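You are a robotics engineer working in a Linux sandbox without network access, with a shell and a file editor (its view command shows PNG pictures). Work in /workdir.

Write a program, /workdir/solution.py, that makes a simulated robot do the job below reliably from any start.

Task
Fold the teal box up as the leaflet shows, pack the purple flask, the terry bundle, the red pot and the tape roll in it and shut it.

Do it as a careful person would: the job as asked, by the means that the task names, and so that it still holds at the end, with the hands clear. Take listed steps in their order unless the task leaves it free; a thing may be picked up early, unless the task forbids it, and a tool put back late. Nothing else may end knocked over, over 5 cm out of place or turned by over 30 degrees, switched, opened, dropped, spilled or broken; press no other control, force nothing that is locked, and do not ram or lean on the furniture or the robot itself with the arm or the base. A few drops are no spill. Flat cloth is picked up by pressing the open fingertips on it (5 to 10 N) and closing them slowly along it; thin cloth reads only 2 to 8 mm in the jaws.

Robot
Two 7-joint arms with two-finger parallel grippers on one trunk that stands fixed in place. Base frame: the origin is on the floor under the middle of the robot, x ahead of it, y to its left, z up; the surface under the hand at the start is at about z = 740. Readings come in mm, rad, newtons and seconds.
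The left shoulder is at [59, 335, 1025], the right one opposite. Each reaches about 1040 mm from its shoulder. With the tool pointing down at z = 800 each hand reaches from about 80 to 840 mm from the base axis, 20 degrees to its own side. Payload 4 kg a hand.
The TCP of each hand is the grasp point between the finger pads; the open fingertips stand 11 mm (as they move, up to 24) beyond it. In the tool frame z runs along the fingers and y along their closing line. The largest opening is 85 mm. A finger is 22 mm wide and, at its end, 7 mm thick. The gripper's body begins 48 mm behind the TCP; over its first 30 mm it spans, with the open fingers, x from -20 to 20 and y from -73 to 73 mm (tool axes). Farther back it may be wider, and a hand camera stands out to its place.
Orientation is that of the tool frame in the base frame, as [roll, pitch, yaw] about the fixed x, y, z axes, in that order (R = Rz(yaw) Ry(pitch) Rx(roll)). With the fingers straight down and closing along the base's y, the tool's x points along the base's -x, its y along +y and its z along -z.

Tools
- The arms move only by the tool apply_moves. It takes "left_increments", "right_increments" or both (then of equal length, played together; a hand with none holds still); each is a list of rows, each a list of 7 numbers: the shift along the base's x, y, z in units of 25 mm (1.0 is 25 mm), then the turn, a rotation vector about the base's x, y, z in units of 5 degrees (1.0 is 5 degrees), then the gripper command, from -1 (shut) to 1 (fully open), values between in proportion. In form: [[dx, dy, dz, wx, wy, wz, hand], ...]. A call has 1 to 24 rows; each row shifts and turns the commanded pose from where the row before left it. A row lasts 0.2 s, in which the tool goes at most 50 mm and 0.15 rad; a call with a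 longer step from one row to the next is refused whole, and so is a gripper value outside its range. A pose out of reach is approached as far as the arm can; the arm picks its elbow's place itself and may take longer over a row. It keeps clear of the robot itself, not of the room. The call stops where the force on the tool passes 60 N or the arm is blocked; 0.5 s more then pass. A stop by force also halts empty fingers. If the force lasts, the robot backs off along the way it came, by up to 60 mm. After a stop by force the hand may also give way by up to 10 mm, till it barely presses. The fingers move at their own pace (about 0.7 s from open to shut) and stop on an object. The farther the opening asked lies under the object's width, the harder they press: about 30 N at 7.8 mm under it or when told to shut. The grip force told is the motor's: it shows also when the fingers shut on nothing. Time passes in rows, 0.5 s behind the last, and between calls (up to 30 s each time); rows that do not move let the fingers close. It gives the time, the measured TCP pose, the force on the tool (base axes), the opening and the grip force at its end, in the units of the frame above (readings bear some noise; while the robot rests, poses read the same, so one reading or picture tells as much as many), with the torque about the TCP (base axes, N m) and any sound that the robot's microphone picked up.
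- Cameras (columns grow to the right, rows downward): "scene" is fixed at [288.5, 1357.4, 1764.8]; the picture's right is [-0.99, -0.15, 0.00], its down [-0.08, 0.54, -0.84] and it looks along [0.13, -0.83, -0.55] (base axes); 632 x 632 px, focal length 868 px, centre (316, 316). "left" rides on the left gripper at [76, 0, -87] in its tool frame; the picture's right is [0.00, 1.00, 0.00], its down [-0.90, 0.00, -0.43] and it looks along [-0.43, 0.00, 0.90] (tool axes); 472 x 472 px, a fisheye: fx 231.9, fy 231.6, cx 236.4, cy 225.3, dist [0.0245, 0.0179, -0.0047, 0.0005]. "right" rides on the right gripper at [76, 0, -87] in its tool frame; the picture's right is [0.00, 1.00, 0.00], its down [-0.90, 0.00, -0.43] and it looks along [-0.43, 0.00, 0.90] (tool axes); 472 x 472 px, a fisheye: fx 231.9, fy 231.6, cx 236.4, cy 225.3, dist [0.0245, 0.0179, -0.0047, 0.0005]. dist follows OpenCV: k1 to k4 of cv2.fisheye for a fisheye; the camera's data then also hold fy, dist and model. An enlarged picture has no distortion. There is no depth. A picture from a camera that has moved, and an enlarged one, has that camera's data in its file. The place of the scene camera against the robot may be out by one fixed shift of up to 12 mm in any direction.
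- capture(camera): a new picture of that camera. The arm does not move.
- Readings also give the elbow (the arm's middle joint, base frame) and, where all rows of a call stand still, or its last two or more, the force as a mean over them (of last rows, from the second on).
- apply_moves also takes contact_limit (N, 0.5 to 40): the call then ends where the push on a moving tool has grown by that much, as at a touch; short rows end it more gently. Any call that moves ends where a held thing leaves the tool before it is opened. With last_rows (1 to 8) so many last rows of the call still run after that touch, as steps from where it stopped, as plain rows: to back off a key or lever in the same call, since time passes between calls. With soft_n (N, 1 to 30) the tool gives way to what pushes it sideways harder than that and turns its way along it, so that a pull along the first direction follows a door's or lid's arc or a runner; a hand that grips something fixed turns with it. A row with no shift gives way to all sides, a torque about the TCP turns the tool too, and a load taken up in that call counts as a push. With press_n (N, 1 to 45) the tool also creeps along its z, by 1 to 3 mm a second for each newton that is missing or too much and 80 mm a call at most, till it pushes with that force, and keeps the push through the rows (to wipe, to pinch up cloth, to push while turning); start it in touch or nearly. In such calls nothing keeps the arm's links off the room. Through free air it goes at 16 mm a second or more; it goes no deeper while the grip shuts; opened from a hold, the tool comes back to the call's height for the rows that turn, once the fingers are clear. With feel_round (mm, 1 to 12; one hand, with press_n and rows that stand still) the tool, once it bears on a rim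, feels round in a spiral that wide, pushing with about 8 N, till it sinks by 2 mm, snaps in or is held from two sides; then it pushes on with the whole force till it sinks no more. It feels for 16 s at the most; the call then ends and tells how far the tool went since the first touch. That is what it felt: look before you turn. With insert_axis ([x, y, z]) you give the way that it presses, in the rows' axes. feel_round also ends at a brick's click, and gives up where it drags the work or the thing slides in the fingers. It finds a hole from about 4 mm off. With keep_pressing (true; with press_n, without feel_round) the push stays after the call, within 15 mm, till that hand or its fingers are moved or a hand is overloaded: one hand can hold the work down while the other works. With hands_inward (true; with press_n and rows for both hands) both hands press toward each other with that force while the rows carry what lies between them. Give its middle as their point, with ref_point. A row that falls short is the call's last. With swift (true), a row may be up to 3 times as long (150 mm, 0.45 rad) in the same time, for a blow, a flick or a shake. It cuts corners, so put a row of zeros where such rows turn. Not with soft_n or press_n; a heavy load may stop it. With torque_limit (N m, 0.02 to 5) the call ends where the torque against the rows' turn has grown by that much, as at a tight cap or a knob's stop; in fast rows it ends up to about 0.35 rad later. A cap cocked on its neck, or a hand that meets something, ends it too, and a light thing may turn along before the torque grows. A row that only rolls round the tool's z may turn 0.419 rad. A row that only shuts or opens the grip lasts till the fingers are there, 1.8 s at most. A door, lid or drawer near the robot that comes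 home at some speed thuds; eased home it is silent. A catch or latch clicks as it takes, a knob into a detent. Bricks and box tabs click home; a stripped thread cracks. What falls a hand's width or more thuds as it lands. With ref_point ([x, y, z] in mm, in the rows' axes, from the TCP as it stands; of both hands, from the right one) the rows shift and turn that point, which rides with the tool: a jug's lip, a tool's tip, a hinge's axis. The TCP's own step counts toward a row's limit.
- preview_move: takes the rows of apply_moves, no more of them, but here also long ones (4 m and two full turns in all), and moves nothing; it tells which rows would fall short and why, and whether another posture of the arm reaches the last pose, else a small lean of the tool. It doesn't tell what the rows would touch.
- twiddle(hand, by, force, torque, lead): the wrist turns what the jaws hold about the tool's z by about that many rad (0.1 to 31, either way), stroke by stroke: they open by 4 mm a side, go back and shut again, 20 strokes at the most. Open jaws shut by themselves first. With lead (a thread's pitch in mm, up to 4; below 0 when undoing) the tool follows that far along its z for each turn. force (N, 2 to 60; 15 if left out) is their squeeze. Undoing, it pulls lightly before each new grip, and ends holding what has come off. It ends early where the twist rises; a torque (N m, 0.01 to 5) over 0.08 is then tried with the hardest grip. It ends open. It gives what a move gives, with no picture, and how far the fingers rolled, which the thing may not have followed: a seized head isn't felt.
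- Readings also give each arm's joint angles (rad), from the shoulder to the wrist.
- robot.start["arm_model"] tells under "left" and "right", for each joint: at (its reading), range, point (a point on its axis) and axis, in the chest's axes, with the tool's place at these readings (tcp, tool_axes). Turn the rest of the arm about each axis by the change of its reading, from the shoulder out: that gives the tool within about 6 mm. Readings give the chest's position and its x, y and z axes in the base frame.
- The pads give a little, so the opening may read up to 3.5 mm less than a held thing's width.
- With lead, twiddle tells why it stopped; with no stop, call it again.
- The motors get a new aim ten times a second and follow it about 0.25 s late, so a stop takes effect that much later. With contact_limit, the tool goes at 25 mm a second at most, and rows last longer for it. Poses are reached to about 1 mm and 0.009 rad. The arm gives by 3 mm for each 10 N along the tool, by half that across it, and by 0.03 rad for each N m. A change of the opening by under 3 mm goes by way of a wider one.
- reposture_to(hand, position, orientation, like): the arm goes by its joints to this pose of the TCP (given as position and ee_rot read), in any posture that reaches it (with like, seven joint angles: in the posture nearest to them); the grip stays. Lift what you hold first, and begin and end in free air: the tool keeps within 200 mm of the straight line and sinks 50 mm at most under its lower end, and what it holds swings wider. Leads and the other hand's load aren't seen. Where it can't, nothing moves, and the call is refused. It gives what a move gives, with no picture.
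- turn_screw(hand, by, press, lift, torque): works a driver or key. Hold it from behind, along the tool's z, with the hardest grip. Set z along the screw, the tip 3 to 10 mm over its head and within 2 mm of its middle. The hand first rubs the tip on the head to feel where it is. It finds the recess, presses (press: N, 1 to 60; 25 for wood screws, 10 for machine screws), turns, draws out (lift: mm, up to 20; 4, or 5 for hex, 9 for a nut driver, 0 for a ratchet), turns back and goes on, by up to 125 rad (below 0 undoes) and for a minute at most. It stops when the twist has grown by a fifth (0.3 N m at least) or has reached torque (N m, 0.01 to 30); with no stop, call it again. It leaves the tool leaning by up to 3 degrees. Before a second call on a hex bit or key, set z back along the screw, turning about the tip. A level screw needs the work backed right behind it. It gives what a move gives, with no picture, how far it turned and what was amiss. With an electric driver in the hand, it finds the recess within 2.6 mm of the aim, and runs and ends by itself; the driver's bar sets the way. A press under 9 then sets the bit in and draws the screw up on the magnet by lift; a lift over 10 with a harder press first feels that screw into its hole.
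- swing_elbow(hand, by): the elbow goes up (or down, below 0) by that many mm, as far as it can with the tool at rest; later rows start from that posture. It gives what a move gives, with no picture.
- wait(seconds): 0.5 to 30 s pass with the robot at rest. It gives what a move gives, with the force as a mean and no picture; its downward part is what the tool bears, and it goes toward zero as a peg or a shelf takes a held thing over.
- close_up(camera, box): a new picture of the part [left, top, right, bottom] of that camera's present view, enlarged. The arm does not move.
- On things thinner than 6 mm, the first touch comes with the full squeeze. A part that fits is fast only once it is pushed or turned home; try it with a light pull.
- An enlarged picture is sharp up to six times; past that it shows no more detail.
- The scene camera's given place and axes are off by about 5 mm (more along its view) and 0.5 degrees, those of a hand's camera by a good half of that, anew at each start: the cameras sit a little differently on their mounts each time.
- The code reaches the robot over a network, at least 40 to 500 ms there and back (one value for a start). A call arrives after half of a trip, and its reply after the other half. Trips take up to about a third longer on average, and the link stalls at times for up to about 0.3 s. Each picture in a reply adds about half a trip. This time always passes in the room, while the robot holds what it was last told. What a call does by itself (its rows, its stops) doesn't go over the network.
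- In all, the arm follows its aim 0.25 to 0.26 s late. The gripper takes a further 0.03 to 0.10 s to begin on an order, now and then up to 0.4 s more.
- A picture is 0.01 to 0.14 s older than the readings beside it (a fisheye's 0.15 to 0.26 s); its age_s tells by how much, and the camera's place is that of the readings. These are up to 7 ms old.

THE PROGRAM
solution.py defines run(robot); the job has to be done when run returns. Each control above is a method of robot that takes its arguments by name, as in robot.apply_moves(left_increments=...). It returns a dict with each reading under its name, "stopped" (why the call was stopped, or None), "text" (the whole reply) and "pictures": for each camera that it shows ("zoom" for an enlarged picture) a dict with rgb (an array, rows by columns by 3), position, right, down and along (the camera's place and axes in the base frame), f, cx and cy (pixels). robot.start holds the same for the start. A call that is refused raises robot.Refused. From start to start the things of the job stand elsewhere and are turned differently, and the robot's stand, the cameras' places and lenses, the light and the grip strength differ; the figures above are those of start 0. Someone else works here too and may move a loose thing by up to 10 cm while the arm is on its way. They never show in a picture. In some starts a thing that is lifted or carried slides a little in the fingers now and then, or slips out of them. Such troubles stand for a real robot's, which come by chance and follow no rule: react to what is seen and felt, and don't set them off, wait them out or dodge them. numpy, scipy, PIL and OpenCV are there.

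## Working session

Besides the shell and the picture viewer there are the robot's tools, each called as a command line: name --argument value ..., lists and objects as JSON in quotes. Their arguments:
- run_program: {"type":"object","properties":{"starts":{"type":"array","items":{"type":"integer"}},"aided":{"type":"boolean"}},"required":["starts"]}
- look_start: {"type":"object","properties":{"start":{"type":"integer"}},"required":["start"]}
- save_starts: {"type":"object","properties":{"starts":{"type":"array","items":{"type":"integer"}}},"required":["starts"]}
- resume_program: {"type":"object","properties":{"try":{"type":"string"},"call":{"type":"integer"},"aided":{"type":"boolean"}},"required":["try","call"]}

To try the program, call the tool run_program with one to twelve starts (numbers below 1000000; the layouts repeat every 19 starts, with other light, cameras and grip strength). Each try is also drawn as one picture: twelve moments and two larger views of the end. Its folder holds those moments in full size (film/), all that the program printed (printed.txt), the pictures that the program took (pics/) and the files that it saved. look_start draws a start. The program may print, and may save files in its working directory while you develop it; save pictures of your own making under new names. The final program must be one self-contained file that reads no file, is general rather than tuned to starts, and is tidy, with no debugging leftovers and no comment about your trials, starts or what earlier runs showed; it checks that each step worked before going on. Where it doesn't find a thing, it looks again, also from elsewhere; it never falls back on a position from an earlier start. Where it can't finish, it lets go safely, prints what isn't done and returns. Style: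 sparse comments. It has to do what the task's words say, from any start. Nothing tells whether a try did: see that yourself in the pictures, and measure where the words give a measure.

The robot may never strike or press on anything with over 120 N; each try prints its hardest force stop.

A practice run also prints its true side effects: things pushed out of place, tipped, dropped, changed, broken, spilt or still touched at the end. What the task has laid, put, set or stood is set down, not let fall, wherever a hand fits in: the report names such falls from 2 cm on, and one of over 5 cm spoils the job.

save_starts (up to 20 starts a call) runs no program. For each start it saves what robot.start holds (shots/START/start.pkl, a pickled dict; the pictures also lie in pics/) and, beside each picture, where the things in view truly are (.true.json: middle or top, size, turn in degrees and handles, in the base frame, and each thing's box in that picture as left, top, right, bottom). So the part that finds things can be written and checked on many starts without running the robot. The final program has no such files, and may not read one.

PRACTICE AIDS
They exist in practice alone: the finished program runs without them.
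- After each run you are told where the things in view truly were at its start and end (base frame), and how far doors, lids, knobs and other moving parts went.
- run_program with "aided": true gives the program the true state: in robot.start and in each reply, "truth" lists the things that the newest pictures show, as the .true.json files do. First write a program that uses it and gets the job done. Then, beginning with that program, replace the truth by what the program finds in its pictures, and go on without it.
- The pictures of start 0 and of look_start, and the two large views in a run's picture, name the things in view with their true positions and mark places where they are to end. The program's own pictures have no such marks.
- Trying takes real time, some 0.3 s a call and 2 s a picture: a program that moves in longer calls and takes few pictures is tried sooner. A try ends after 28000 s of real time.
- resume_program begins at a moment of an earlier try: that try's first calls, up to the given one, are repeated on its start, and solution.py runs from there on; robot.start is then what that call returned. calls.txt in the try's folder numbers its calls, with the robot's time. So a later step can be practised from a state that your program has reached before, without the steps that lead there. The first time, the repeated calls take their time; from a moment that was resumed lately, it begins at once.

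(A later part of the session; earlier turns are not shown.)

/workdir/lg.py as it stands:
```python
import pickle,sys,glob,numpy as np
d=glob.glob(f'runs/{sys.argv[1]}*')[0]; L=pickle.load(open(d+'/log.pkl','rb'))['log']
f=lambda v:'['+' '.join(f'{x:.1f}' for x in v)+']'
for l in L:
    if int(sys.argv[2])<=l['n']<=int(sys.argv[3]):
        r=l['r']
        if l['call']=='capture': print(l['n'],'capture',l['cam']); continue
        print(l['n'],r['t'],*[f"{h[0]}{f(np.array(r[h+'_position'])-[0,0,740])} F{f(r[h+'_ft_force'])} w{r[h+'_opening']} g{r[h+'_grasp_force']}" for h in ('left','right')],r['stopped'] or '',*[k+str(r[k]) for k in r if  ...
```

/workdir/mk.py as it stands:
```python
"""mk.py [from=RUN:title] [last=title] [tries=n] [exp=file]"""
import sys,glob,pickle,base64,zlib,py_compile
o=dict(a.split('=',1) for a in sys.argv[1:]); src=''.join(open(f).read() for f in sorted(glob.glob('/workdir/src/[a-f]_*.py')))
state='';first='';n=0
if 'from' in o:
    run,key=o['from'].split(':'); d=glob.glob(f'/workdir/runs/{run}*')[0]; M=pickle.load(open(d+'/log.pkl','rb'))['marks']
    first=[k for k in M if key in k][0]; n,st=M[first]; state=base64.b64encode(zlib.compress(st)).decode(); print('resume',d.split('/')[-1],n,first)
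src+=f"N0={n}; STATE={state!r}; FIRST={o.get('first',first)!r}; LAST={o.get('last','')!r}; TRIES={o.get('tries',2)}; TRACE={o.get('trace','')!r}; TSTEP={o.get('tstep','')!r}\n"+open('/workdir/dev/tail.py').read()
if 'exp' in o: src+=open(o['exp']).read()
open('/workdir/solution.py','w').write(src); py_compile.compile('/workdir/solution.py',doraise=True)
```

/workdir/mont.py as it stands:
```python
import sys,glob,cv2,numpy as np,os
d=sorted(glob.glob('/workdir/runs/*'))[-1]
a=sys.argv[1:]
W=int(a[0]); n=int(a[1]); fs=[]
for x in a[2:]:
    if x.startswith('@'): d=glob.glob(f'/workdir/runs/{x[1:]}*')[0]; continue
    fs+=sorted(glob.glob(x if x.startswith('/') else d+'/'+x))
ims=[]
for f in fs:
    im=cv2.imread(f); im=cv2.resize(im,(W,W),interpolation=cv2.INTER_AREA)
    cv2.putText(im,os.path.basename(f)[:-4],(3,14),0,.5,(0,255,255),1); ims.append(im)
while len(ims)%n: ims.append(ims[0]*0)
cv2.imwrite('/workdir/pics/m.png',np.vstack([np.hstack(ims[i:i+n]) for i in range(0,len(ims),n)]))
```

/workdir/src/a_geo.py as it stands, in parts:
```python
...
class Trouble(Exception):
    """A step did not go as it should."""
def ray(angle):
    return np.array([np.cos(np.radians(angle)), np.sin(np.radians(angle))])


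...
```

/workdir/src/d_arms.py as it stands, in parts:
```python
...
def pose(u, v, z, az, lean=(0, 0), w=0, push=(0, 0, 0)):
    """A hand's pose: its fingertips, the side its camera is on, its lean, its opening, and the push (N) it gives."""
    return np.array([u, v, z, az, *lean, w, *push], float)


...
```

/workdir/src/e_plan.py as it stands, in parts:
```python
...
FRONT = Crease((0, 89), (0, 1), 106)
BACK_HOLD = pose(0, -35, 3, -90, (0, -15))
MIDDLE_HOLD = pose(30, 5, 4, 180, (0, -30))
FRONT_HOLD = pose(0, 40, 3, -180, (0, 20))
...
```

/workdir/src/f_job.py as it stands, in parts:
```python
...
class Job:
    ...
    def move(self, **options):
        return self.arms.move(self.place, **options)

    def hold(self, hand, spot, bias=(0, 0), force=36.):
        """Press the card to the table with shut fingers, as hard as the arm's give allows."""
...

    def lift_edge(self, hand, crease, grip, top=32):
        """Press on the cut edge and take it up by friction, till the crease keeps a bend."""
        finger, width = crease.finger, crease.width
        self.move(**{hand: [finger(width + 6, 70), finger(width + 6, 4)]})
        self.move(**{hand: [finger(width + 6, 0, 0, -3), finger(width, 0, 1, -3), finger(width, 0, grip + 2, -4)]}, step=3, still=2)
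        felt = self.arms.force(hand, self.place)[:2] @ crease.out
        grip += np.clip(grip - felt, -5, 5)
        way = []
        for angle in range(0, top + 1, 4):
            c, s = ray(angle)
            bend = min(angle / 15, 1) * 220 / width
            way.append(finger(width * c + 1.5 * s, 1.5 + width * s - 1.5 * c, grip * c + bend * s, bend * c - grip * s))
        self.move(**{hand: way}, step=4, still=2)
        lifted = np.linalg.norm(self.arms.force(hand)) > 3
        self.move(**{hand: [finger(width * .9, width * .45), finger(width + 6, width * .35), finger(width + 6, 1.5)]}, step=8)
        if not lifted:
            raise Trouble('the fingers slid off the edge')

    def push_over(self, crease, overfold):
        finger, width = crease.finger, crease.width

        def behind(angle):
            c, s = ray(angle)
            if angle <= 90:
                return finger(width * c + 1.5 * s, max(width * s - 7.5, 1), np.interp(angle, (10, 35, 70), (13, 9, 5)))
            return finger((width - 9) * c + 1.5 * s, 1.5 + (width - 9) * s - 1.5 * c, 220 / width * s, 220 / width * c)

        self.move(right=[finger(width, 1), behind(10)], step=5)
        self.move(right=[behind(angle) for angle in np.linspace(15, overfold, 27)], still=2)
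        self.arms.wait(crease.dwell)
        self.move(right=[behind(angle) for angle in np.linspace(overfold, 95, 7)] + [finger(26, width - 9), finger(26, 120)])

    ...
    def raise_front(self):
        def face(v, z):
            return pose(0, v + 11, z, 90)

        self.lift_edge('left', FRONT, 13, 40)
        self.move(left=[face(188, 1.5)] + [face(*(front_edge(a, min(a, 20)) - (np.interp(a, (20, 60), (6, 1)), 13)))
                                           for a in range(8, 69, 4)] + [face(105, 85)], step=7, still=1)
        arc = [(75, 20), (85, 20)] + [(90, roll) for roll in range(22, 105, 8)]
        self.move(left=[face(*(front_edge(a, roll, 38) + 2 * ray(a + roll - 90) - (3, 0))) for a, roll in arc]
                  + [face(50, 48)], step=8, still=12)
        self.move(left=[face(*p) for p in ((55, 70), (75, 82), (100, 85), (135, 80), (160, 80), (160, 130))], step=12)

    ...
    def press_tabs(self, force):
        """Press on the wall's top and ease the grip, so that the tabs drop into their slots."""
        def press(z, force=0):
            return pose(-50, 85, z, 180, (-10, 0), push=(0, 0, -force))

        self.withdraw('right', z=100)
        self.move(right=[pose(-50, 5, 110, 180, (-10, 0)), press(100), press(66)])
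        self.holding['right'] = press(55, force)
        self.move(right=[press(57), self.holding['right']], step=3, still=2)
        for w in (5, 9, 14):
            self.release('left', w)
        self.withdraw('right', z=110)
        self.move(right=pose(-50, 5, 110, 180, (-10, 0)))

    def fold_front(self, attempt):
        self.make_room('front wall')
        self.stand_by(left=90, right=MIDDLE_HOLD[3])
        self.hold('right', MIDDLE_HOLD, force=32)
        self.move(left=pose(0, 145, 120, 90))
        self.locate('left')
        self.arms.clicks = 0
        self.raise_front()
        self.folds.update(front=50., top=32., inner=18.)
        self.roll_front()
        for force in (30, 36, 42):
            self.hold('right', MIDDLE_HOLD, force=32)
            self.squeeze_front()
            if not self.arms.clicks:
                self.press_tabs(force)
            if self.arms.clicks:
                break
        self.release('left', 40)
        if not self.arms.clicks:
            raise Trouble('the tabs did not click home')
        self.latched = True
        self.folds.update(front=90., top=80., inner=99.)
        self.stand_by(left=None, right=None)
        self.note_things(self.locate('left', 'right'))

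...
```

resume_program --try "033_start8" --call 117 --aided true

```text
start 8: the program ran to its end; ended at 289 s after 22 calls; force stops 0; side effects: none; picture: runs/036_start8/film.png
truly, at the start (base frame, mm): teal box middle [589.0, -224.0, 741.0], turned 179.0 degrees; purple flask middle [453.0, 89.0, 753.0], turned 0.0 degrees; teal box inside top [589.0, -226.0, 743.0], turned 179.0 degrees; terry bundle middle [660.0, 188.0, 754.0], turned -59.0 degrees; red pot middle [733.0, 27.0, 752.0], turned -146.0 degrees; tape roll middle [578.0, 72.0, 749.0], turned -33.0 degrees; teal box right side middle [479.0, -223.0, 741.0], turned to 0.0 degrees (shut 90.0, open 0.0); teal box right back ear middle [478.0, -338.0, 741.0], turned to 0.0 degrees (shut 90.0, open 0.0); teal box right front ear middle [480.0, -108.0, 741.0], turned to -0.0 degrees (shut 90.0, open 0.0); teal box back wall middle [588.0, -339.0, 741.0], turned to -0.0 degrees (shut 90.0, open 0.0); teal box front wall middle [590.0, -109.0, 741.0], turned to -0.0 degrees (shut 90.0, open 0.0); teal box wall top middle [590.0, -81.0, 741.0], turned to -0.0 degrees (shut 90.0, open 0.0); teal box inner wall middle [590.0, -52.0, 741.0], turned to 0.0 degrees (shut 90.0, open 0.0); teal box left side middle [699.0, -225.0, 741.0], turned to 0.0 degrees (shut 90.0, open 0.0); teal box right lid wing middle [487.0, -451.0, 741.0], turned to 0.0 degrees (shut 90.0, open 0.0); teal box left back ear middle [697.0, -339.0, 741.0], turned to 0.0 degrees (shut 90.0, open 0.0)
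truly, at the end (base frame, mm): teal box middle [469.0, -182.0, 741.0], turned 180.0 degrees; purple flask middle [453.0, 89.0, 753.0], turned 0.0 degrees; teal box inside top [469.0, -184.0, 743.0], turned 180.0 degrees; terry bundle middle [660.0, 188.0, 754.0], turned -59.0 degrees; red pot middle [733.0, 27.0, 752.0], turned -146.0 degrees; tape roll middle [578.0, 72.0, 749.0], turned -33.0 degrees; teal box left side middle [555.0, -183.0, 767.0], turned to 85.7 degrees (shut 90.0, open 0.0); teal box left back ear middle [525.0, -270.0, 769.0], turned to 86.4 degrees (shut 90.0, open 0.0); teal box inner wall middle [470.0, -10.0, 744.0], turned to -1.4 degrees (shut 90.0, open 0.0); teal box left front ear middle [526.0, -94.0, 769.0], turned to 85.4 degrees (shut 90.0, open 0.0); teal box wall top middle [470.0, -38.0, 744.0], turned to -1.6 degrees (shut 90.0, open 0.0); teal box right back ear middle [409.0, -269.0, 770.0], turned to 87.3 degrees (shut 90.0, open 0.0); teal box right side middle [381.0, -181.0, 767.0], turned to 83.0 degrees (shut 90.0, open 0.0); teal box right front ear middle [411.0, -94.0, 770.0], turned to 86.0 degrees (shut 90.0, open 0.0); teal box front wall middle [469.0, -67.0, 743.0], turned to 3.1 degrees (shut 90.0, open 0.0); teal box back wall middle [468.0, -297.0, 742.0], turned to 0.1 degrees (shut 90.0, open 0.0)
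truly, parts that move: teal box right side turns from 90 (shut) to 0 (open) degrees: 0 at the start, 0 to 83.1 on the way, 83 at the end; teal box right back ear turns from 90 (shut) to 0 (open) degrees: 0 at the start, 0 to 87.3 on the way, 87.3 at the end; teal box right front ear turns from 90 (shut) to 0 (open) degrees: -0 at the start, -0 to 86 on the way, 86 at the end; teal box back wall turns from 90 (shut) to 0 (open) degrees: -0 at the start, -0 to 0.2 on the way, 0.1 at the end; teal box front wall turns from 90 (shut) to 0 (open) degrees: -0 at the start, -0 to 3.1 on the way, 3.1 at the end; teal box wall top turns from 90 (shut) to 0 (open) degrees: -0 at the start, -1.6 to -0 on the way, -1.6 at the end; teal box inner wall turns from 90 (shut) to 0 (open) degrees: 0 at the start, -1.4 to 0.1 on the way, -1.4 at the end; teal box left side turns from 90 (shut) to 0 (open) degrees: 0 at the start, 0 to 91 on the way, 85.7 at the end
fold the front wall @117 t0
   @123 L684 r[29.6 5.7 9.3]F[0 -0 0]w0.1 e++=85 ERR[0.0 1.8 -0.1] tilt0
   @125 L688 r[30.3 4.5 3.1]F[-0 1 29]w0.1 s+=90 ERR[-3.8 1.8 -0.5] tilt0
   @127 L902 l[-2.0 144.0 120.3]F[-0 1 0]w0.0 ERR[-3.8 1.8 -0.5] tilt0
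   @131 L777 l[0.3 212.5 4.1]F[-0 -1 -0]w0.0
   @133 L778 l[-0.0 205.0 -0.2]F[-0 14 4]w0.0 ERR[-0.5 1.7 -0.3] tilt0
   @135 L786 l[-1.2 174.5 66.6]F[0 -0 -0]w0.0 front=3 ERR[-0.5 2.3 -0.3] tilt0
   @137 L788 l[0.3 211.8 2.0]F[-0 -1 0]w0.0 ERR[-0.5 2.3 -0.3] tilt0
   hold 29 grip 13 [-1 14 4] [1 -1 0]
  TROUBLE the fingers slid off the edge @ 137 fold_front [905, 861, 1169]
end 139 289.2
```

```bash
cd /workdir && python3 - <<'E'
s=open('src/f_job.py').read()
a=s.index("    def lift_edge(self"); b=s.index("    def push_over(self")
s=s[:a]+'''    def lift_edge(self, hand, crease, grip, top=32):
        """Press on the cut edge and take it up by friction, till the crease keeps a bend."""
        finger, width = crease.finger, crease.width
        self.move(**{hand: [finger(width + 6, 70), finger(width + 6, 4)]})
        for force in (grip, grip + 2.5, grip - 1.5):
            self.move(**{hand: [finger(width + 6, 0, 0, -3), finger(width, 0, 1, -3), finger(width, 0, force, -4)]}, step=3, still=2)
            force += np.clip(force - self.arms.force(hand, self.place)[:2] @ crease.out, -5, 5)
            way = []
            for angle in range(0, top + 1, 4):
                c, s = ray(angle)
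                bend = min(angle / 15, 1) * 220 / width
                way.append(finger(width * c + 1.5 * s, 1.5 + width * s - 1.5 * c, force * c + bend * s, bend * c - force * s))
            self.move(**{hand: way}, step=4, still=2)
            lifted = np.linalg.norm(self.arms.force(hand)) > 2.5
            self.move(**{hand: [finger(width * .9, width * .45), finger(width + 6, width * .35), finger(width + 6, 1.5)]}, step=8)
            if lifted:
                return
        raise Trouble('the fingers slid off the edge')

'''+s[b:]
s=s.replace("self.lift_edge('left', FRONT, 13, 40)","self.lift_edge('left', FRONT, 10, 40)")
s=s.replace("return pose(-50, 85, z, 180, (-10, 0), push=(0, 0, -force))","return pose(-55, 84, z, -90, (-12, 0), push=(0, 0, -force))")
s=s.replace("pose(-50, 5, 110, 180, (-10, 0))","pose(-55, 5, 110, -90, (-12, -10))")
s=s.replace("self.hold('right', MIDDLE_HOLD, force=32)","self.hold('right', MIDDLE_HOLD)")
open('src/f_job.py','w').write(s)
s=open('src/e_plan.py').read()
s=s.replace("MIDDLE_HOLD = pose(30, 5, 4, 180, (0, -30))","MIDDLE_HOLD = pose(0, 5, 7, -90, (0, -28))")
open('src/e_plan.py','w').write(s)
E
python3 mk.py from='033:front wall' tries=1 trace=left tstep='front wall'
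```

```text
resume 033_start8 117 fold the front wall
```

resume_program --try "033_start8" --call 117 --aided true

```text
start 8: the program ran to its end; ended at 709 s after 262 calls; force stops 0; side effects: none; picture: runs/037_start8/film.png
truly, at the start (base frame, mm): teal box middle [589.0, -224.0, 741.0], turned 179.0 degrees; purple flask middle [453.0, 89.0, 753.0], turned 0.0 degrees; teal box inside top [589.0, -226.0, 743.0], turned 179.0 degrees; terry bundle middle [660.0, 188.0, 754.0], turned -59.0 degrees; red pot middle [733.0, 27.0, 752.0], turned -146.0 degrees; tape roll middle [578.0, 72.0, 749.0], turned -33.0 degrees; teal box right side middle [479.0, -223.0, 741.0], turned to 0.0 degrees (shut 90.0, open 0.0); teal box right back ear middle [478.0, -338.0, 741.0], turned to 0.0 degrees (shut 90.0, open 0.0); teal box right front ear middle [480.0, -108.0, 741.0], turned to -0.0 degrees (shut 90.0, open 0.0); teal box back wall middle [588.0, -339.0, 741.0], turned to -0.0 degrees (shut 90.0, open 0.0); teal box front wall middle [590.0, -109.0, 741.0], turned to -0.0 degrees (shut 90.0, open 0.0); teal box wall top middle [590.0, -81.0, 741.0], turned to -0.0 degrees (shut 90.0, open 0.0); teal box inner wall middle [590.0, -52.0, 741.0], turned to 0.0 degrees (shut 90.0, open 0.0); teal box left side middle [699.0, -225.0, 741.0], turned to 0.0 degrees (shut 90.0, open 0.0); teal box right lid wing middle [487.0, -451.0, 741.0], turned to 0.0 degrees (shut 90.0, open 0.0); teal box left back ear middle [697.0, -339.0, 741.0], turned to 0.0 degrees (shut 90.0, open 0.0)
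truly, at the end (base frame, mm): teal box middle [499.0, -90.0, 741.0], turned 180.0 degrees; teal box inside top [499.0, -91.0, 743.0], turned 180.0 degrees; teal box wall top middle [500.0, -4.0, 793.0], turned to 86.6 degrees (shut 90.0, open 0.0); teal box front wall middle [500.0, 0.0, 767.0], turned to 89.4 degrees (shut 90.0, open 0.0); teal box right front ear middle [445.0, -4.0, 767.0], turned to 89.6 degrees (shut 90.0, open 0.0); teal box inner wall middle [500.0, -7.0, 768.0], turned to 92.6 degrees (shut 90.0, open 0.0); teal box lid flap middle [499.0, -12.0, 766.0], turned to 86.4 degrees (shut 90.0, open 0.0); teal box lid middle [499.0, -96.0, 790.0], turned to 93.5 degrees (shut 90.0, open 0.0); teal box right side middle [415.0, -89.0, 767.0], turned to 89.5 degrees (shut 90.0, open 0.0); teal box right lid wing middle [421.0, -93.0, 770.0], turned to 93.5 degrees (shut 90.0, open 0.0); teal box left lid wing middle [577.0, -93.0, 770.0], turned to 95.6 degrees (shut 90.0, open 0.0); teal box left side middle [584.0, -90.0, 767.0], turned to 89.5 degrees (shut 90.0, open 0.0); teal box back wall middle [499.0, -179.0, 767.0], turned to 88.4 degrees (shut 90.0, open 0.0)
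truly, parts that move: teal box right side turns from 90 (shut) to 0 (open) degrees: 0 at the start, 0 to 90.3 on the way, 89.5 at the end; teal box right back ear turns from 90 (shut) to 0 (open) degrees: 0 at the start, 0 to 90.3 on the way, 89.5 at the end; teal box right front ear turns from 90 (shut) to 0 (open) degrees: -0 at the start, -0 to 96.7 on the way, 89.6 at the end; teal box back wall turns from 90 (shut) to 0 (open) degrees: -0 at the start, -0.6 to 90.5 on the way, 88.4 at the end; teal box front wall turns from 90 (shut) to 0 (open) degrees: -0 at the start, -0 to 90.8 on the way, 89.4 at the end; teal box wall top turns from 90 (shut) to 0 (open) degrees: -0 at the start, -0.1 to 97.6 on the way, 86.6 at the end; teal box inner wall turns from 90 (shut) to 0 (open) degrees: 0 at the start, 0 to 109.8 on the way, 92.6 at the end; teal box left side turns from 90 (shut) to 0 (open) degrees: 0 at the start, 0 to 90.3 on the way, 89.5 at the end
fold the front wall @117 t0
   @122 L684 r[1.7 3.7 12.0]F[-0 -0 0]w0.1 e++=85 ERR[0.0 1.8 -0.1] tilt0
   @124 L688 r[0.8 4.6 7.1]F[1 1 36]w0.1 ERR[0.0 1.8 -0.1] tilt0
   @126 L903 l[-2.2 144.3 120.9]F[1 -0 0]w0.0 ERR[0.0 1.8 -0.1] tilt0
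   @128 ERR[0.1 1.5 -0.1] tilt0
   @130 L777 l[0.1 212.1 3.6]F[0 0 -0]w0.0 ERR[0.1 1.5 -0.1] tilt0
   @132 L779 l[-0.4 205.3 -0.3]F[-1 8 5]w0.0 ERR[0.1 1.5 -0.1] tilt0
   @134 L786 l[-0.4 178.9 66.7]F[1 5 2]w0.0 front=26 inner=14 top=15 ERR[0.1 1.7 -0.2] tilt0
   @136 L788 l[0.5 212.6 1.3]F[0 -0 0]w0.0 front=7 inner=0 top=-0 ERR[0.1 1.7 -0.2] tilt0
   hold 35 grip 10 [-1 7 4] [2 5 2]
   @139 L863 l[0.6 116.7 84.9]F[-0 2 -0]w0.0 front=74 inner=7 top=7 ERR[0.1 1.7 -0.2] tilt0
   @142 L866 l[0.6 57.3 55.0]F[-1 -2 11]w0.0 front=86 inner=33 e++=94 e-+=94 s-=85 top=65 ERR[0.1 1.7 -0.2] tilt0
   @144 L868 l[0.0 171.4 129.5]F[0 -0 0]w0.0 front=47 inner=16 e++=85 e-+=86 top=34 ERR[0.1 1.7 -0.2] tilt0
   @146 L871 l[49.0 185.8 65.1]F[0 0 -1]w40.1 ERR[0.1 1.7 -0.2] tilt0
   @148 L872 l[49.5 86.8 48.4]F[1 1 2]w70.4 front=91 inner=28 e++=97 e-+=97 top=64 ERR[0.1 1.7 -0.2] tilt0
   @150 L873 l[49.2 74.3 18.2]F[-0 -2 4]w32.8 inner=49 e++=92 s+=90 e-+=92 s-=90 top=98 ERR[0.1 1.7 -0.2] tilt0
   @152 L878 l[49.0 76.9 14.7]F[-0 -3 3]w24.7 inner=60 ERR[0.1 1.7 -0.2] tilt0
   @154 L879 l[47.4 85.7 18.1]F[2 -5 -15]w9.4 inner=110 e++=90 e-+=90 top=70
   @156 L881 l[47.4 85.7 18.0]F[-3 -0 1]w9.4
   @160 L891 r[-54.5 82.8 65.5]F[0 -0 0]w0.1
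   heard click, click call 161
   @162 L893 r[-54.5 83.7 54.0]F[-1 0 29]w0.1 inner=100 top=81
   @169 L897 r[-54.2 3.9 110.1]F[-0 -0 -1]w0.1 inner=87 top=92
fold the near wing @175 t335
   @186 top=90
   drag [33 87 1] got [30 88 1] at [497 -91 0]
   @193 inner=89
   hold 21 grip 13 [-11 2 1] [-12 0 2]
   @209 est w-=94 w-=94
fold the far wing @209 t408
   hold 25 grip 16 [14 -0 8] [18 -2 3]
   @232 est w+=96 w+=96
fold the flap @232 t459
   hold 28 grip 16 [1 -17 3] [-0 -15 6]
   @256 est flap=73 flap=73
raise the back wall @256 t505
   @263 ERR[1.0 2.3 -0.4] tilt0
   @275 est back=32 flap=49
pack the purple flask @275 t543
pack the terry bundle @293 t567
pack the red pot @314 t598
pack the tape roll @333 t628
shut the lid @358 t663
   @379 est lid=86 inner=93 lid=94 flap=86 top=87
end 379 709.3
```

View /workdir/runs/037_start8/film.png

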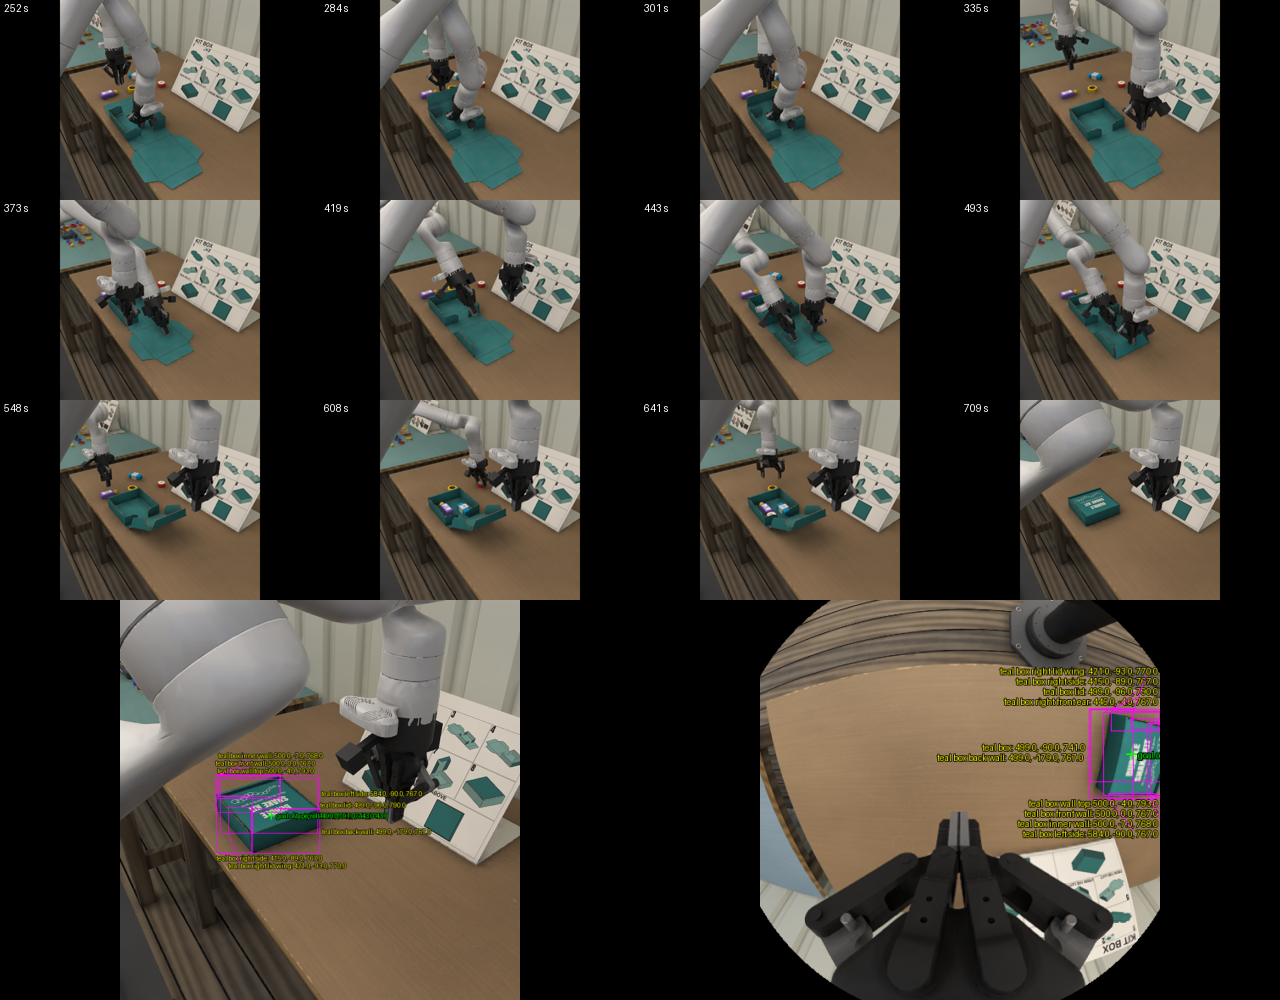

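```bash
cd /workdir; ls runs/037_start8/pics | grep -v json | tail -32 | tr '\n' ' '; python3 lg.py 037 275 358 | grep -v capture | cut -c1-75
```

```text
230_right.png 246_right.png 247_left.png 255_right.png 271_right.png 272_left.png 279_right.png 281_left.png 297_right.png 298_left.png 306_right.png 317_left.png 318_right.png 323_left.png 330_left.png 337_left.png 341_left.png 345_left.png 352_left.png 359_left.png 363_left.png 372_left.png 379_left.png 384_left.png 388_left.png 391_left.png 398_left.png 405_left.png 408_left.png 409_right.png 426_left.png 427_right.png 276 545.0 l[468.9 140.9 184.0] F[1.0 0.3 -0.7] w0.3 g15.3 r[497.8 -491.8 26
277 546.7 l[444.2 89.4 93.3] F[-0.2 1.0 0.1] w62.0 g0.0 r[497.8 -491.7 264.
278 547.8 l[444.4 89.6 93.6] F[-0.2 -0.8 -1.1] w62.0 g0.1 r[497.8 -491.7 26
280 549.3 l[444.2 90.2 54.6] F[0.4 1.2 0.3] w62.0 g0.0 r[497.8 -491.8 264.0
281 551.3 l[444.3 90.6 22.1] F[-0.4 -0.8 -0.1] w62.0 g0.2 r[497.8 -491.8 26
282 552.6 l[444.2 90.4 27.4] F[0.0 -0.1 -0.3] w36.1 g21.1 r[497.8 -491.8 26
283 554.2 l[443.8 90.0 95.9] F[0.3 0.6 0.1] w36.1 g20.9 r[497.8 -491.7 264.
284 557.3 l[461.3 -83.7 95.7] F[1.2 -0.9 -0.7] w36.1 g21.3 r[497.8 -491.8 2
285 558.4 l[461.4 -84.0 95.7] F[0.0 -1.2 0.0] w36.1 g20.7 r[497.8 -491.7 26
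287 559.4 l[462.9 -84.6 67.6] F[-0.5 0.4 -1.1] w36.1 g20.5 r[497.9 -491.8 2
288 561.8 l[463.5 -85.0 30.1] F[0.8 0.6 0.8] w36.1 g20.7 r[497.8 -491.8 264
289 563.2 l[463.7 -84.8 28.8] F[0.7 -0.7 1.3] w45.2 g0.1 r[497.8 -491.8 264
290 565.1 l[464.0 -84.3 132.5] F[-0.3 0.1 0.8] w45.2 g0.0 r[497.8 -491.8 26
291 566.3 l[496.9 -30.9 169.4] F[-0.3 -0.8 -1.3] w60.0 g0.0 r[497.9 -491.7 
292 567.4 l[497.1 -30.9 168.9] F[-0.3 1.2 0.0] w60.0 g0.1 r[497.9 -491.7 26
294 568.6 l[497.1 -31.0 169.1] F[0.0 0.9 -0.3] w60.0 g0.1 r[494.9 -490.8 26
295 571.8 l[669.1 217.3 93.3] F[-1.3 0.6 0.3] w62.1 g0.1 r[494.9 -490.9 263
296 572.8 l[668.2 217.6 93.0] F[0.9 -0.5 0.6] w62.1 g0.1 r[495.0 -490.9 263
298 576.7 l[659.3 188.2 93.9] F[0.4 0.5 -0.2] w62.1 g0.1 r[494.9 -490.9 263
299 577.8 l[659.1 188.1 93.4] F[-0.6 0.5 0.6] w62.1 g0.1 r[495.0 -490.9 263
301 579.0 l[658.7 188.3 56.8] F[-0.8 -0.6 0.0] w62.1 g0.0 r[494.9 -490.8 26
302 581.0 l[658.8 188.3 22.5] F[0.0 -0.2 0.6] w62.1 g0.1 r[495.0 -490.8 263
303 582.3 l[658.3 188.7 28.0] F[0.0 -0.2 -0.8] w36.8 g20.8 r[495.0 -490.8 2
304 583.9 l[658.9 188.7 97.2] F[-0.3 -0.7 -0.5] w36.8 g20.8 r[495.0 -490.8 
305 587.8 l[531.5 -123.0 96.4] F[0.1 0.1 -0.5] w36.8 g20.4 r[495.0 -490.8 2
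306 588.9 l[530.7 -123.6 96.5] F[-0.1 0.7 -0.4] w36.8 g20.8 r[494.9 -490.9 
308 589.9 l[530.8 -125.7 67.8] F[1.0 0.2 -0.6] w36.8 g20.4 r[495.0 -490.8 2
309 592.5 l[530.5 -125.9 28.9] F[0.6 -1.4 1.9] w36.8 g21.3 r[495.0 -490.8 2
310 593.9 l[530.0 -126.0 27.9] F[-0.8 -0.2 1.5] w45.4 g0.0 r[494.9 -490.8 2
311 596.0 l[530.3 -126.2 132.4] F[0.4 -0.4 0.0] w45.4 g0.0 r[495.0 -490.8 2
312 597.3 l[495.0 -30.4 169.4] F[0.7 -0.2 0.7] w60.1 g0.0 r[495.0 -490.9 26
313 598.4 l[495.5 -30.9 169.0] F[0.9 -0.3 1.0] w60.1 g0.0 r[495.0 -490.8 26
315 599.5 l[495.4 -30.9 169.0] F[0.6 -0.2 0.4] w60.1 g0.0 r[498.3 -491.2 26
316 602.6 l[729.7 23.9 92.9] F[-0.5 0.3 -0.5] w69.1 g0.2 r[498.2 -491.2 264
317 603.6 l[729.2 24.1 92.2] F[-0.8 -0.6 -0.1] w68.9 g0.0 r[498.3 -491.2 26
319 604.9 l[730.6 27.6 51.5] F[0.4 0.3 0.1] w69.2 g0.1 r[498.3 -491.1 264.3
320 606.6 l[730.7 27.7 22.6] F[0.1 -0.4 -0.2] w68.9 g0.2 r[498.3 -491.2 264
321 608.0 l[729.5 27.1 28.9] F[-1.2 0.2 -0.2] w42.6 g20.3 r[498.2 -491.2 26
322 609.5 l[729.7 27.0 97.5] F[0.4 0.8 -0.3] w42.6 g21.0 r[498.2 -491.2 264
323 614.9 l[544.7 -91.1 96.7] F[-0.2 -0.2 -0.4] w42.6 g21.4 r[498.3 -491.3 
324 617.6 l[460.3 -144.0 97.2] F[0.6 -1.1 -0.8] w42.6 g20.9 r[498.3 -491.2 
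325 618.7 l[460.3 -144.5 97.0] F[0.4 0.1 -0.8] w42.6 g21.2 r[498.2 -491.2 2
327 619.7 l[460.0 -143.5 68.8] F[0.4 -0.1 -0.5] w42.6 g20.6 r[498.3 -491.2 
328 622.1 l[460.0 -142.1 33.4] F[0.9 0.6 0.7] w42.6 g21.0 r[498.3 -491.2 26
329 623.5 l[460.1 -143.5 33.3] F[-0.2 1.6 3.1] w52.2 g0.1 r[498.2 -491.2 26
330 625.4 l[459.5 -143.5 132.1] F[0.8 0.3 -0.5] w52.2 g0.1 r[498.3 -491.2 2
331 627.5 l[496.9 -30.8 169.7] F[-0.3 -0.3 0.4] w60.5 g0.1 r[498.2 -491.2 2
332 628.5 l[496.9 -30.8 169.8] F[0.5 1.1 -0.4] w60.5 g0.0 r[498.2 -491.2 26
334 629.7 l[496.9 -30.8 169.8] F[-0.4 0.1 -0.2] w60.5 g0.1 r[498.2 -491.2 2
335 635.6 l[559.3 47.8 143.0] F[-0.6 0.6 -0.6] w72.4 g0.1 r[498.2 -491.2 26
336 638.0 l[577.8 70.1 89.8] F[0.4 -0.5 0.7] w76.1 g0.0 r[498.3 -491.2 264.
337 639.0 l[577.6 70.5 89.8] F[0.2 0.2 0.5] w76.1 g0.0 r[498.3 -491.2 264.3
339 640.8 l[577.7 72.6 89.5] F[1.3 0.7 0.5] w76.1 g0.1 r[498.3 -491.2 264.3
340 641.8 l[578.0 72.4 90.1] F[-1.0 -0.4 0.2] w76.1 g0.0 r[498.3 -491.2 264
342 643.5 l[576.8 73.5 89.0] F[0.2 0.4 0.4] w76.1 g0.0 r[498.2 -491.2 264.3
343 644.6 l[576.8 73.3 89.3] F[0.9 -0.9 0.1] w76.1 g0.1 r[498.2 -491.2 264.
345 645.9 l[576.7 72.2 43.1] F[0.7 -0.5 0.0] w76.1 g0.0 r[498.2 -491.2 264.
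346 647.4 l[576.9 72.8 17.8] F[0.2 0.6 0.2] w76.1 g0.0 r[498.3 -491.2 264.3
347 648.8 l[576.8 72.9 26.1] F[0.0 1.1 -0.7] w49.9 g20.2 r[498.3 -491.2 264
348 650.3 l[576.6 73.0 95.3] F[0.9 0.5 -0.5] w49.9 g20.5 r[498.3 -491.2 264
349 652.5 l[534.4 -54.9 94.2] F[-0.6 0.1 -0.4] w49.9 g21.2 r[498.2 -491.3 2
350 653.5 l[534.6 -54.8 94.4] F[-0.1 -0.6 -0.6] w49.9 g20.9 r[498.2 -491.2 
352 654.5 l[534.2 -55.4 67.2] F[-0.1 -0.1 0.7] w49.9 g20.9 r[498.2 -491.2 2
353 657.0 l[533.6 -55.2 30.5] F[0.0 0.1 -0.1] w49.9 g21.2 r[498.2 -491.2 26
354 658.4 l[533.8 -56.9 29.8] F[-0.1 1.2 3.5] w59.4 g0.5 r[498.2 -491.2 264
355 660.4 l[533.3 -55.7 130.5] F[0.0 0.1 -0.1] w59.1 g0.1 r[498.3 -491.2 26
356 661.8 l[497.9 -32.2 169.6] F[-0.7 0.3 -0.6] w60.1 g0.0 r[498.2 -491.2 2
357 662.9 l[497.9 -32.2 169.6] F[-0.1 -0.2 0.3] w60.1 g0.1 r[498.3 -491.2 2
```

```bash
cd /workdir && python3 mont.py 472 3 pics/384_left.png pics/405_left.png pics/408_left.png pics/409_right.png pics/426_left.png pics/427_right.png
```

```text
(no output)
```

View /workdir/pics/m.png

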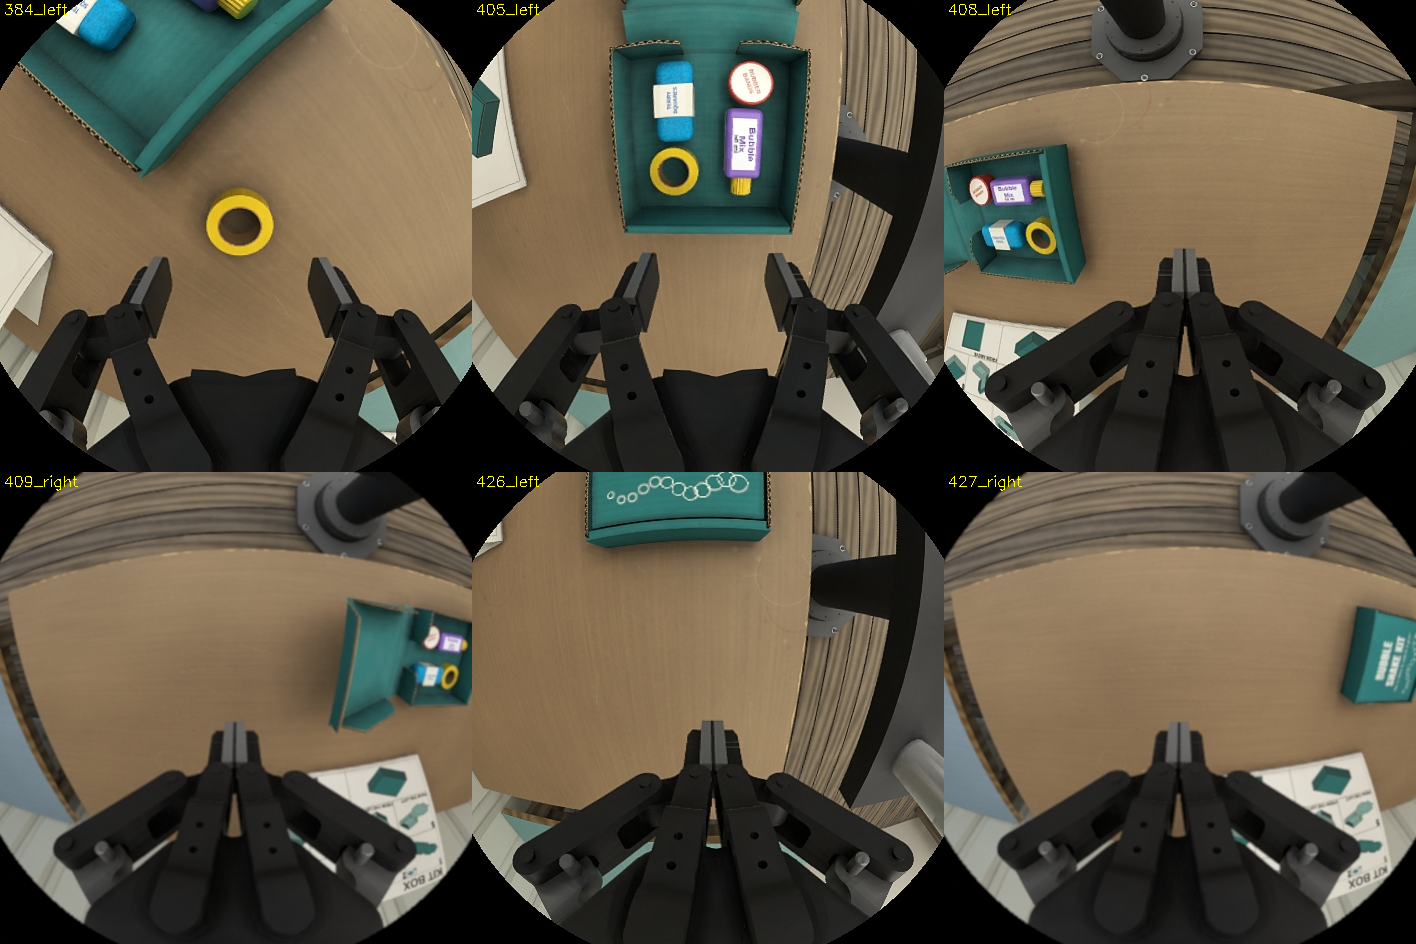

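```bash
cd /workdir && python3 lg.py 033 80 117 | grep -v capture | cut -c1-140 | awk 'NR<=6 || (NR>=19 && NR<=24)'; echo; python3 lg.py 037 358 379 | grep -v capture | cut -c1-140; echo;  python3 lg.py 037 256 275 | grep -v capture | cut -c1-140
```

```text
81 171.5 l[465.4 -130.3 25.3] F[0.2 0.5 25.4] w0.0 g16.8 r[329.8 -321.3 35.3] F[-0.6 -0.4 -0.4] w9.9 g0.1 
82 176.5 l[465.4 -130.3 25.3] F[0.9 1.0 24.0] w0.0 g17.3 r[389.4 -242.8 42.5] F[0.0 -0.7 0.3] w50.0 g0.2 
83 179.1 l[465.4 -130.3 25.4] F[0.4 1.3 24.7] w0.0 g16.7 r[381.3 -243.2 49.3] F[0.1 -0.3 -1.1] w13.3 g0.2 
84 182.7 l[465.4 -130.3 25.3] F[0.2 0.8 25.3] w0.0 g17.0 r[390.4 -286.6 120.6] F[-0.1 -0.6 -0.4] w52.6 g0.0 
85 184.2 l[465.4 -130.3 25.3] F[0.1 1.5 24.9] w0.0 g16.9 r[529.8 -329.4 143.4] F[-0.2 -1.0 0.0] w10.3 g0.0 
86 185.3 l[465.4 -130.3 25.3] F[-0.6 1.7 24.7] w0.0 g16.6 r[529.6 -329.2 143.9] F[-0.4 0.0 0.4] w10.3 g0.0 
101 221.1 l[396.7 -31.3 143.7] F[-0.4 0.2 -0.1] w9.4 g0.0 r[462.9 -222.4 28.0] F[-0.3 -0.5 28.1] w0.0 g11.0 
102 222.1 l[396.7 -31.3 143.8] F[0.0 -0.3 -0.7] w9.4 g0.1 r[462.9 -222.4 28.0] F[0.0 -0.6 28.6] w0.0 g11.4 
104 224.0 l[340.3 -31.8 35.6] F[0.0 -0.2 0.5] w9.4 g0.1 r[462.9 -222.4 28.1] F[0.1 -0.6 27.9] w0.0 g11.2 
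105 229.0 l[394.0 -112.2 42.0] F[0.4 -0.3 0.2] w50.6 g0.4 r[462.8 -222.4 28.0] F[0.3 0.0 29.6] w0.0 g11.0 
106 231.1 l[387.4 -111.7 49.3] F[-0.7 0.6 -1.2] w12.4 g0.6 r[462.9 -222.4 28.0] F[-0.2 -0.3 29.3] w0.0 g11.2 
107 234.7 l[397.3 -69.3 119.9] F[-0.8 0.4 -0.3] w51.8 g0.0 r[462.9 -222.4 28.0] F[0.3 -0.1 29.1] w0.0 g11.1 

359 667.4 l[471.2 139.5 184.6] F[-0.4 -0.2 -0.5] w0.0 g17.4 r[497.2 -491.3 264.0] F[-0.5 -0.2 0.5] w0.1 g16.6 
360 668.5 l[471.2 139.3 184.7] F[0.2 -0.4 0.0] w0.0 g16.0 r[497.2 -491.3 264.0] F[-1.0 0.5 0.1] w0.1 g16.4 
363 672.1 l[433.6 -5.1 54.9] F[0.1 1.3 0.0] w32.4 g0.1 r[497.4 -491.1 264.2] F[-0.2 0.3 0.1] w0.1 g16.2 
364 673.9 l[433.5 -5.5 55.9] F[-0.1 -0.6 0.7] w9.7 g21.0 r[497.4 -491.1 264.1] F[0.0 -0.4 0.0] w0.1 g16.6 
365 677.0 l[433.2 -5.9 56.0] F[-0.2 -0.6 0.5] w9.7 g21.3 r[498.6 -377.9 109.6] F[0.5 -0.4 0.0] w0.1 g16.8 
366 680.0 l[433.3 -5.6 55.9] F[0.8 0.2 -0.2] w9.7 g20.1 r[500.2 -175.6 215.7] F[0.4 -0.3 -0.1] w0.1 g16.2 
367 682.6 l[433.1 -5.6 55.9] F[-0.1 1.3 -0.1] w9.7 g20.8 r[499.5 -167.1 75.8] F[0.2 -0.7 1.5] w79.1 g0.2 
368 688.0 l[500.0 71.9 95.5] F[0.4 -0.5 0.7] w0.0 g16.4 r[499.3 -166.7 76.0] F[0.1 -0.6 1.2] w78.9 g0.9 
369 689.8 l[499.9 71.9 95.6] F[-0.8 0.0 -0.3] w0.0 g16.6 r[499.6 -158.9 62.4] F[-0.8 1.2 1.9] w78.9 g0.7 
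370 693.6 l[500.3 -6.7 82.9] F[-0.3 3.0 -0.2] w0.0 g11.3 r[499.6 -159.6 63.7] F[-0.5 -2.7 5.0] w80.0 g2.4 
371 695.1 l[500.2 -1.3 81.5] F[0.6 2.2 0.1] w0.0 g10.9 r[499.8 -157.3 52.7] F[0.5 -2.1 3.9] w80.0 g2.7 
372 696.9 l[499.8 -37.3 108.3] F[0.9 0.2 -0.1] w0.0 g16.2 r[499.3 -156.6 51.6] F[-0.4 -0.4 2.2] w79.5 g0.7 
373 699.6 l[500.0 -32.2 74.2] F[-0.6 0.7 2.7] w0.0 g11.2 r[499.4 -156.3 44.9] F[1.0 0.4 -1.0] w78.8 g0.1 
374 701.4 l[500.0 -32.3 74.2] F[-0.8 -0.3 2.3] w0.0 g10.7 r[499.7 -206.6 144.6] F[-1.2 -0.4 -0.2] w78.8 g0.0 
375 705.1 l[500.4 22.5 174.4] F[0.3 -0.5 0.6] w0.0 g16.1 r[499.6 -206.3 144.3] F[0.8 1.1 -0.3] w78.8 g0.1 
376 708.2 l[469.2 136.8 184.3] F[1.4 -0.7 1.0] w0.0 g16.7 r[500.1 -492.5 264.7] F[0.0 0.0 0.3] w0.0 g16.9 
377 709.3 l[469.2 136.8 184.2] F[-0.7 -0.4 0.0] w0.0 g16.6 r[500.2 -492.2 264.7] F[-0.2 -0.3 0.1] w0.0 g17.4 

257 510.9 l[468.9 137.2 184.3] F[0.4 0.4 0.4] w0.0 g17.4 r[497.0 -382.1 193.3] F[0.6 -0.9 0.3] w0.1 g16.6 
258 514.6 l[468.9 137.2 184.3] F[-0.3 -0.5 -0.3] w0.0 g16.9 r[496.4 -382.2 193.2] F[0.5 0.0 0.5] w0.1 g17.1 
259 517.2 l[493.5 -6.6 53.1] F[-0.3 0.0 0.2] w32.2 g0.0 r[496.7 -382.6 193.3] F[-0.2 -0.5 0.2] w0.1 g17.5 
260 518.9 l[494.6 -6.3 54.2] F[-0.5 0.3 0.3] w9.7 g20.7 r[496.7 -382.6 193.3] F[-0.6 0.5 -0.2] w0.1 g17.3 
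261 520.2 l[495.1 -6.1 54.6] F[0.0 1.0 0.4] w9.7 g20.2 r[497.5 -445.0 146.7] F[0.6 -0.7 -0.2] w36.1 g0.0 
262 521.3 l[494.9 -5.9 54.2] F[0.0 0.0 -0.2] w9.7 g20.8 r[497.5 -445.0 146.8] F[0.6 0.4 0.3] w36.1 g0.1 
264 522.8 l[495.0 -5.9 54.4] F[0.3 0.3 -0.8] w9.7 g20.8 r[496.2 -408.8 42.3] F[0.2 -0.1 0.1] w36.1 g0.0 
265 524.0 l[494.9 -5.2 54.3] F[-0.5 1.9 0.6] w9.7 g20.4 r[496.5 -411.5 43.9] F[-0.6 -2.5 0.6] w3.4 g15.7 
266 529.4 l[495.2 -6.0 54.3] F[0.3 0.9 0.5] w9.7 g20.2 r[496.7 -164.0 262.4] F[-0.1 -0.5 -0.3] w3.4 g16.3 
267 532.7 l[495.1 -6.0 54.2] F[-0.5 -0.2 0.2] w9.7 g20.8 r[496.7 -163.9 262.3] F[-0.7 -0.3 0.3] w3.4 g16.0 
268 534.7 l[494.8 -6.1 54.1] F[0.0 0.2 1.2] w9.7 g20.7 r[496.8 -292.3 224.2] F[-0.3 0.5 -0.1] w3.4 g16.3 
269 536.6 l[495.0 -6.0 54.4] F[0.1 -0.4 -0.9] w9.7 g21.2 r[496.6 -275.3 290.1] F[0.0 -0.7 0.4] w39.9 g0.0 
270 537.8 l[496.9 -3.0 53.1] F[-0.7 -0.5 -0.3] w31.3 g0.0 r[496.5 -275.5 290.0] F[0.0 0.5 -0.1] w39.9 g0.0 
271 539.9 l[495.3 -2.4 152.6] F[0.1 -0.1 -0.4] w31.3 g0.0 r[496.6 -275.5 290.0] F[0.4 0.1 -0.7] w39.9 g0.0 
272 542.2 l[468.8 141.0 184.3] F[-0.7 0.2 -0.7] w0.3 g15.7 r[497.9 -490.1 264.0] F[0.1 -0.4 0.4] w0.1 g16.6 
273 543.3 l[468.9 140.9 183.9] F[0.0 1.0 0.7] w0.3 g15.5 r[497.7 -490.1 264.1] F[-0.3 0.6 0.2] w0.1 g16.8 
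```

```bash
cd /workdir && ls runs/033_start8/pics | grep png | head -30 | tr '\n' ' '; cat t_flat.py | head -60
```

```text
000_left.png 000_right.png 000_scene.png 003_left.png 004_right.png 009_left.png 010_right.png 020_right.png 021_left.png 032_right.png 033_left.png 042_right.png 062_right.png 063_left.png 072_right.png 092_right.png 093_left.png 100_right.png 109_right.png 117_right.png 128_left.png 136_left.png 144_left.png 146_left.png 149_left.png 152_left.png 155_left.png 159_left.png 161_left.png 163_left.png import pickle,json,glob,time,sys
exec(open('src/a_geo.py').read()+open('src/b_see.py').read())
def truth(s):
    T={}
    for f in glob.glob(f'shots/{s}/pics/*.true.json'):
        for t in json.load(open(f))['things']: T[t['name']]=t
    return T
def overlay(v,frames,k=2,edges=None):
    im=cv2.resize(v.picture['rgb'][...,::-1].copy(),None,fx=k,fy=k,interpolation=cv2.INTER_CUBIC)
    for o in v.faces(frames)[1]: cv2.polylines(im,[np.int32(((o+.5)*k-.5)*16)],True,(0,255,255),1,cv2.LINE_AA,4)
    for f in v.edges(frames,3):
        for p in f[2]: cv2.circle(im,tuple(np.int32(((p+.5)*k-.5)*16)),24,(0,0,255),-1,cv2.LINE_AA,4)
    return im
if __name__=='__main__':
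  out={}
  for s in range(19):
    S=pickle.load(open(f'shots/{s}/start.pkl','rb')); T=truth(s); b=T['teal box']
    E={h:np.zeros(6) for h in HANDS}; V=[View(h,S['pictures'][h],E[h]) for h in HANDS]
    t0=time.time(); p=search_box(V,{},(500,-140,-10),(130,160,40)); t1=time.time()
    q,f,sp,n=fit_box(V,p,{},errors=list(E.values())); tr=np.r_[b['centre'][:2],b['yaw']%360-180]
    print(s,(p-tr).round(1),(q-tr).round(1),sp.round(2),n,E['left'].round(1),E['right'].round(1),[round(float(v.wood),2) for v in V],round(t1-t0,1),round(time.time()-t1,1))
    out[s]=(q,E)
    if s==0: cv2.imwrite('pics/o.png',overlay(V[1],panel_frames(q,{}),3))
  pickle.dump(out,open('flat.pkl','wb'))
```

```bash
cd /workdir && python3 mont.py 472 3 @033 pics/100_right.png pics/109_right.png pics/117_right.png pics/128_left.png pics/136_left.png pics/144_left.png; cat runs/033_start8/pics/109_right.json | head -c 600
```

```text
{"position": [527.2, -417.0, 959.7], "right": [-0.9998, 0.0191, -0.0057], "down": [0.0128, 0.8326, 0.5537], "along": [0.0153, 0.5535, -0.8327], "f": 231.9, "cx": 236.4, "cy": 225.3, "fy": 231.6, "dist": [0.0245, 0.0179, -0.0047, 0.0005], "model": "fisheye", "age_s": 0.202}
```

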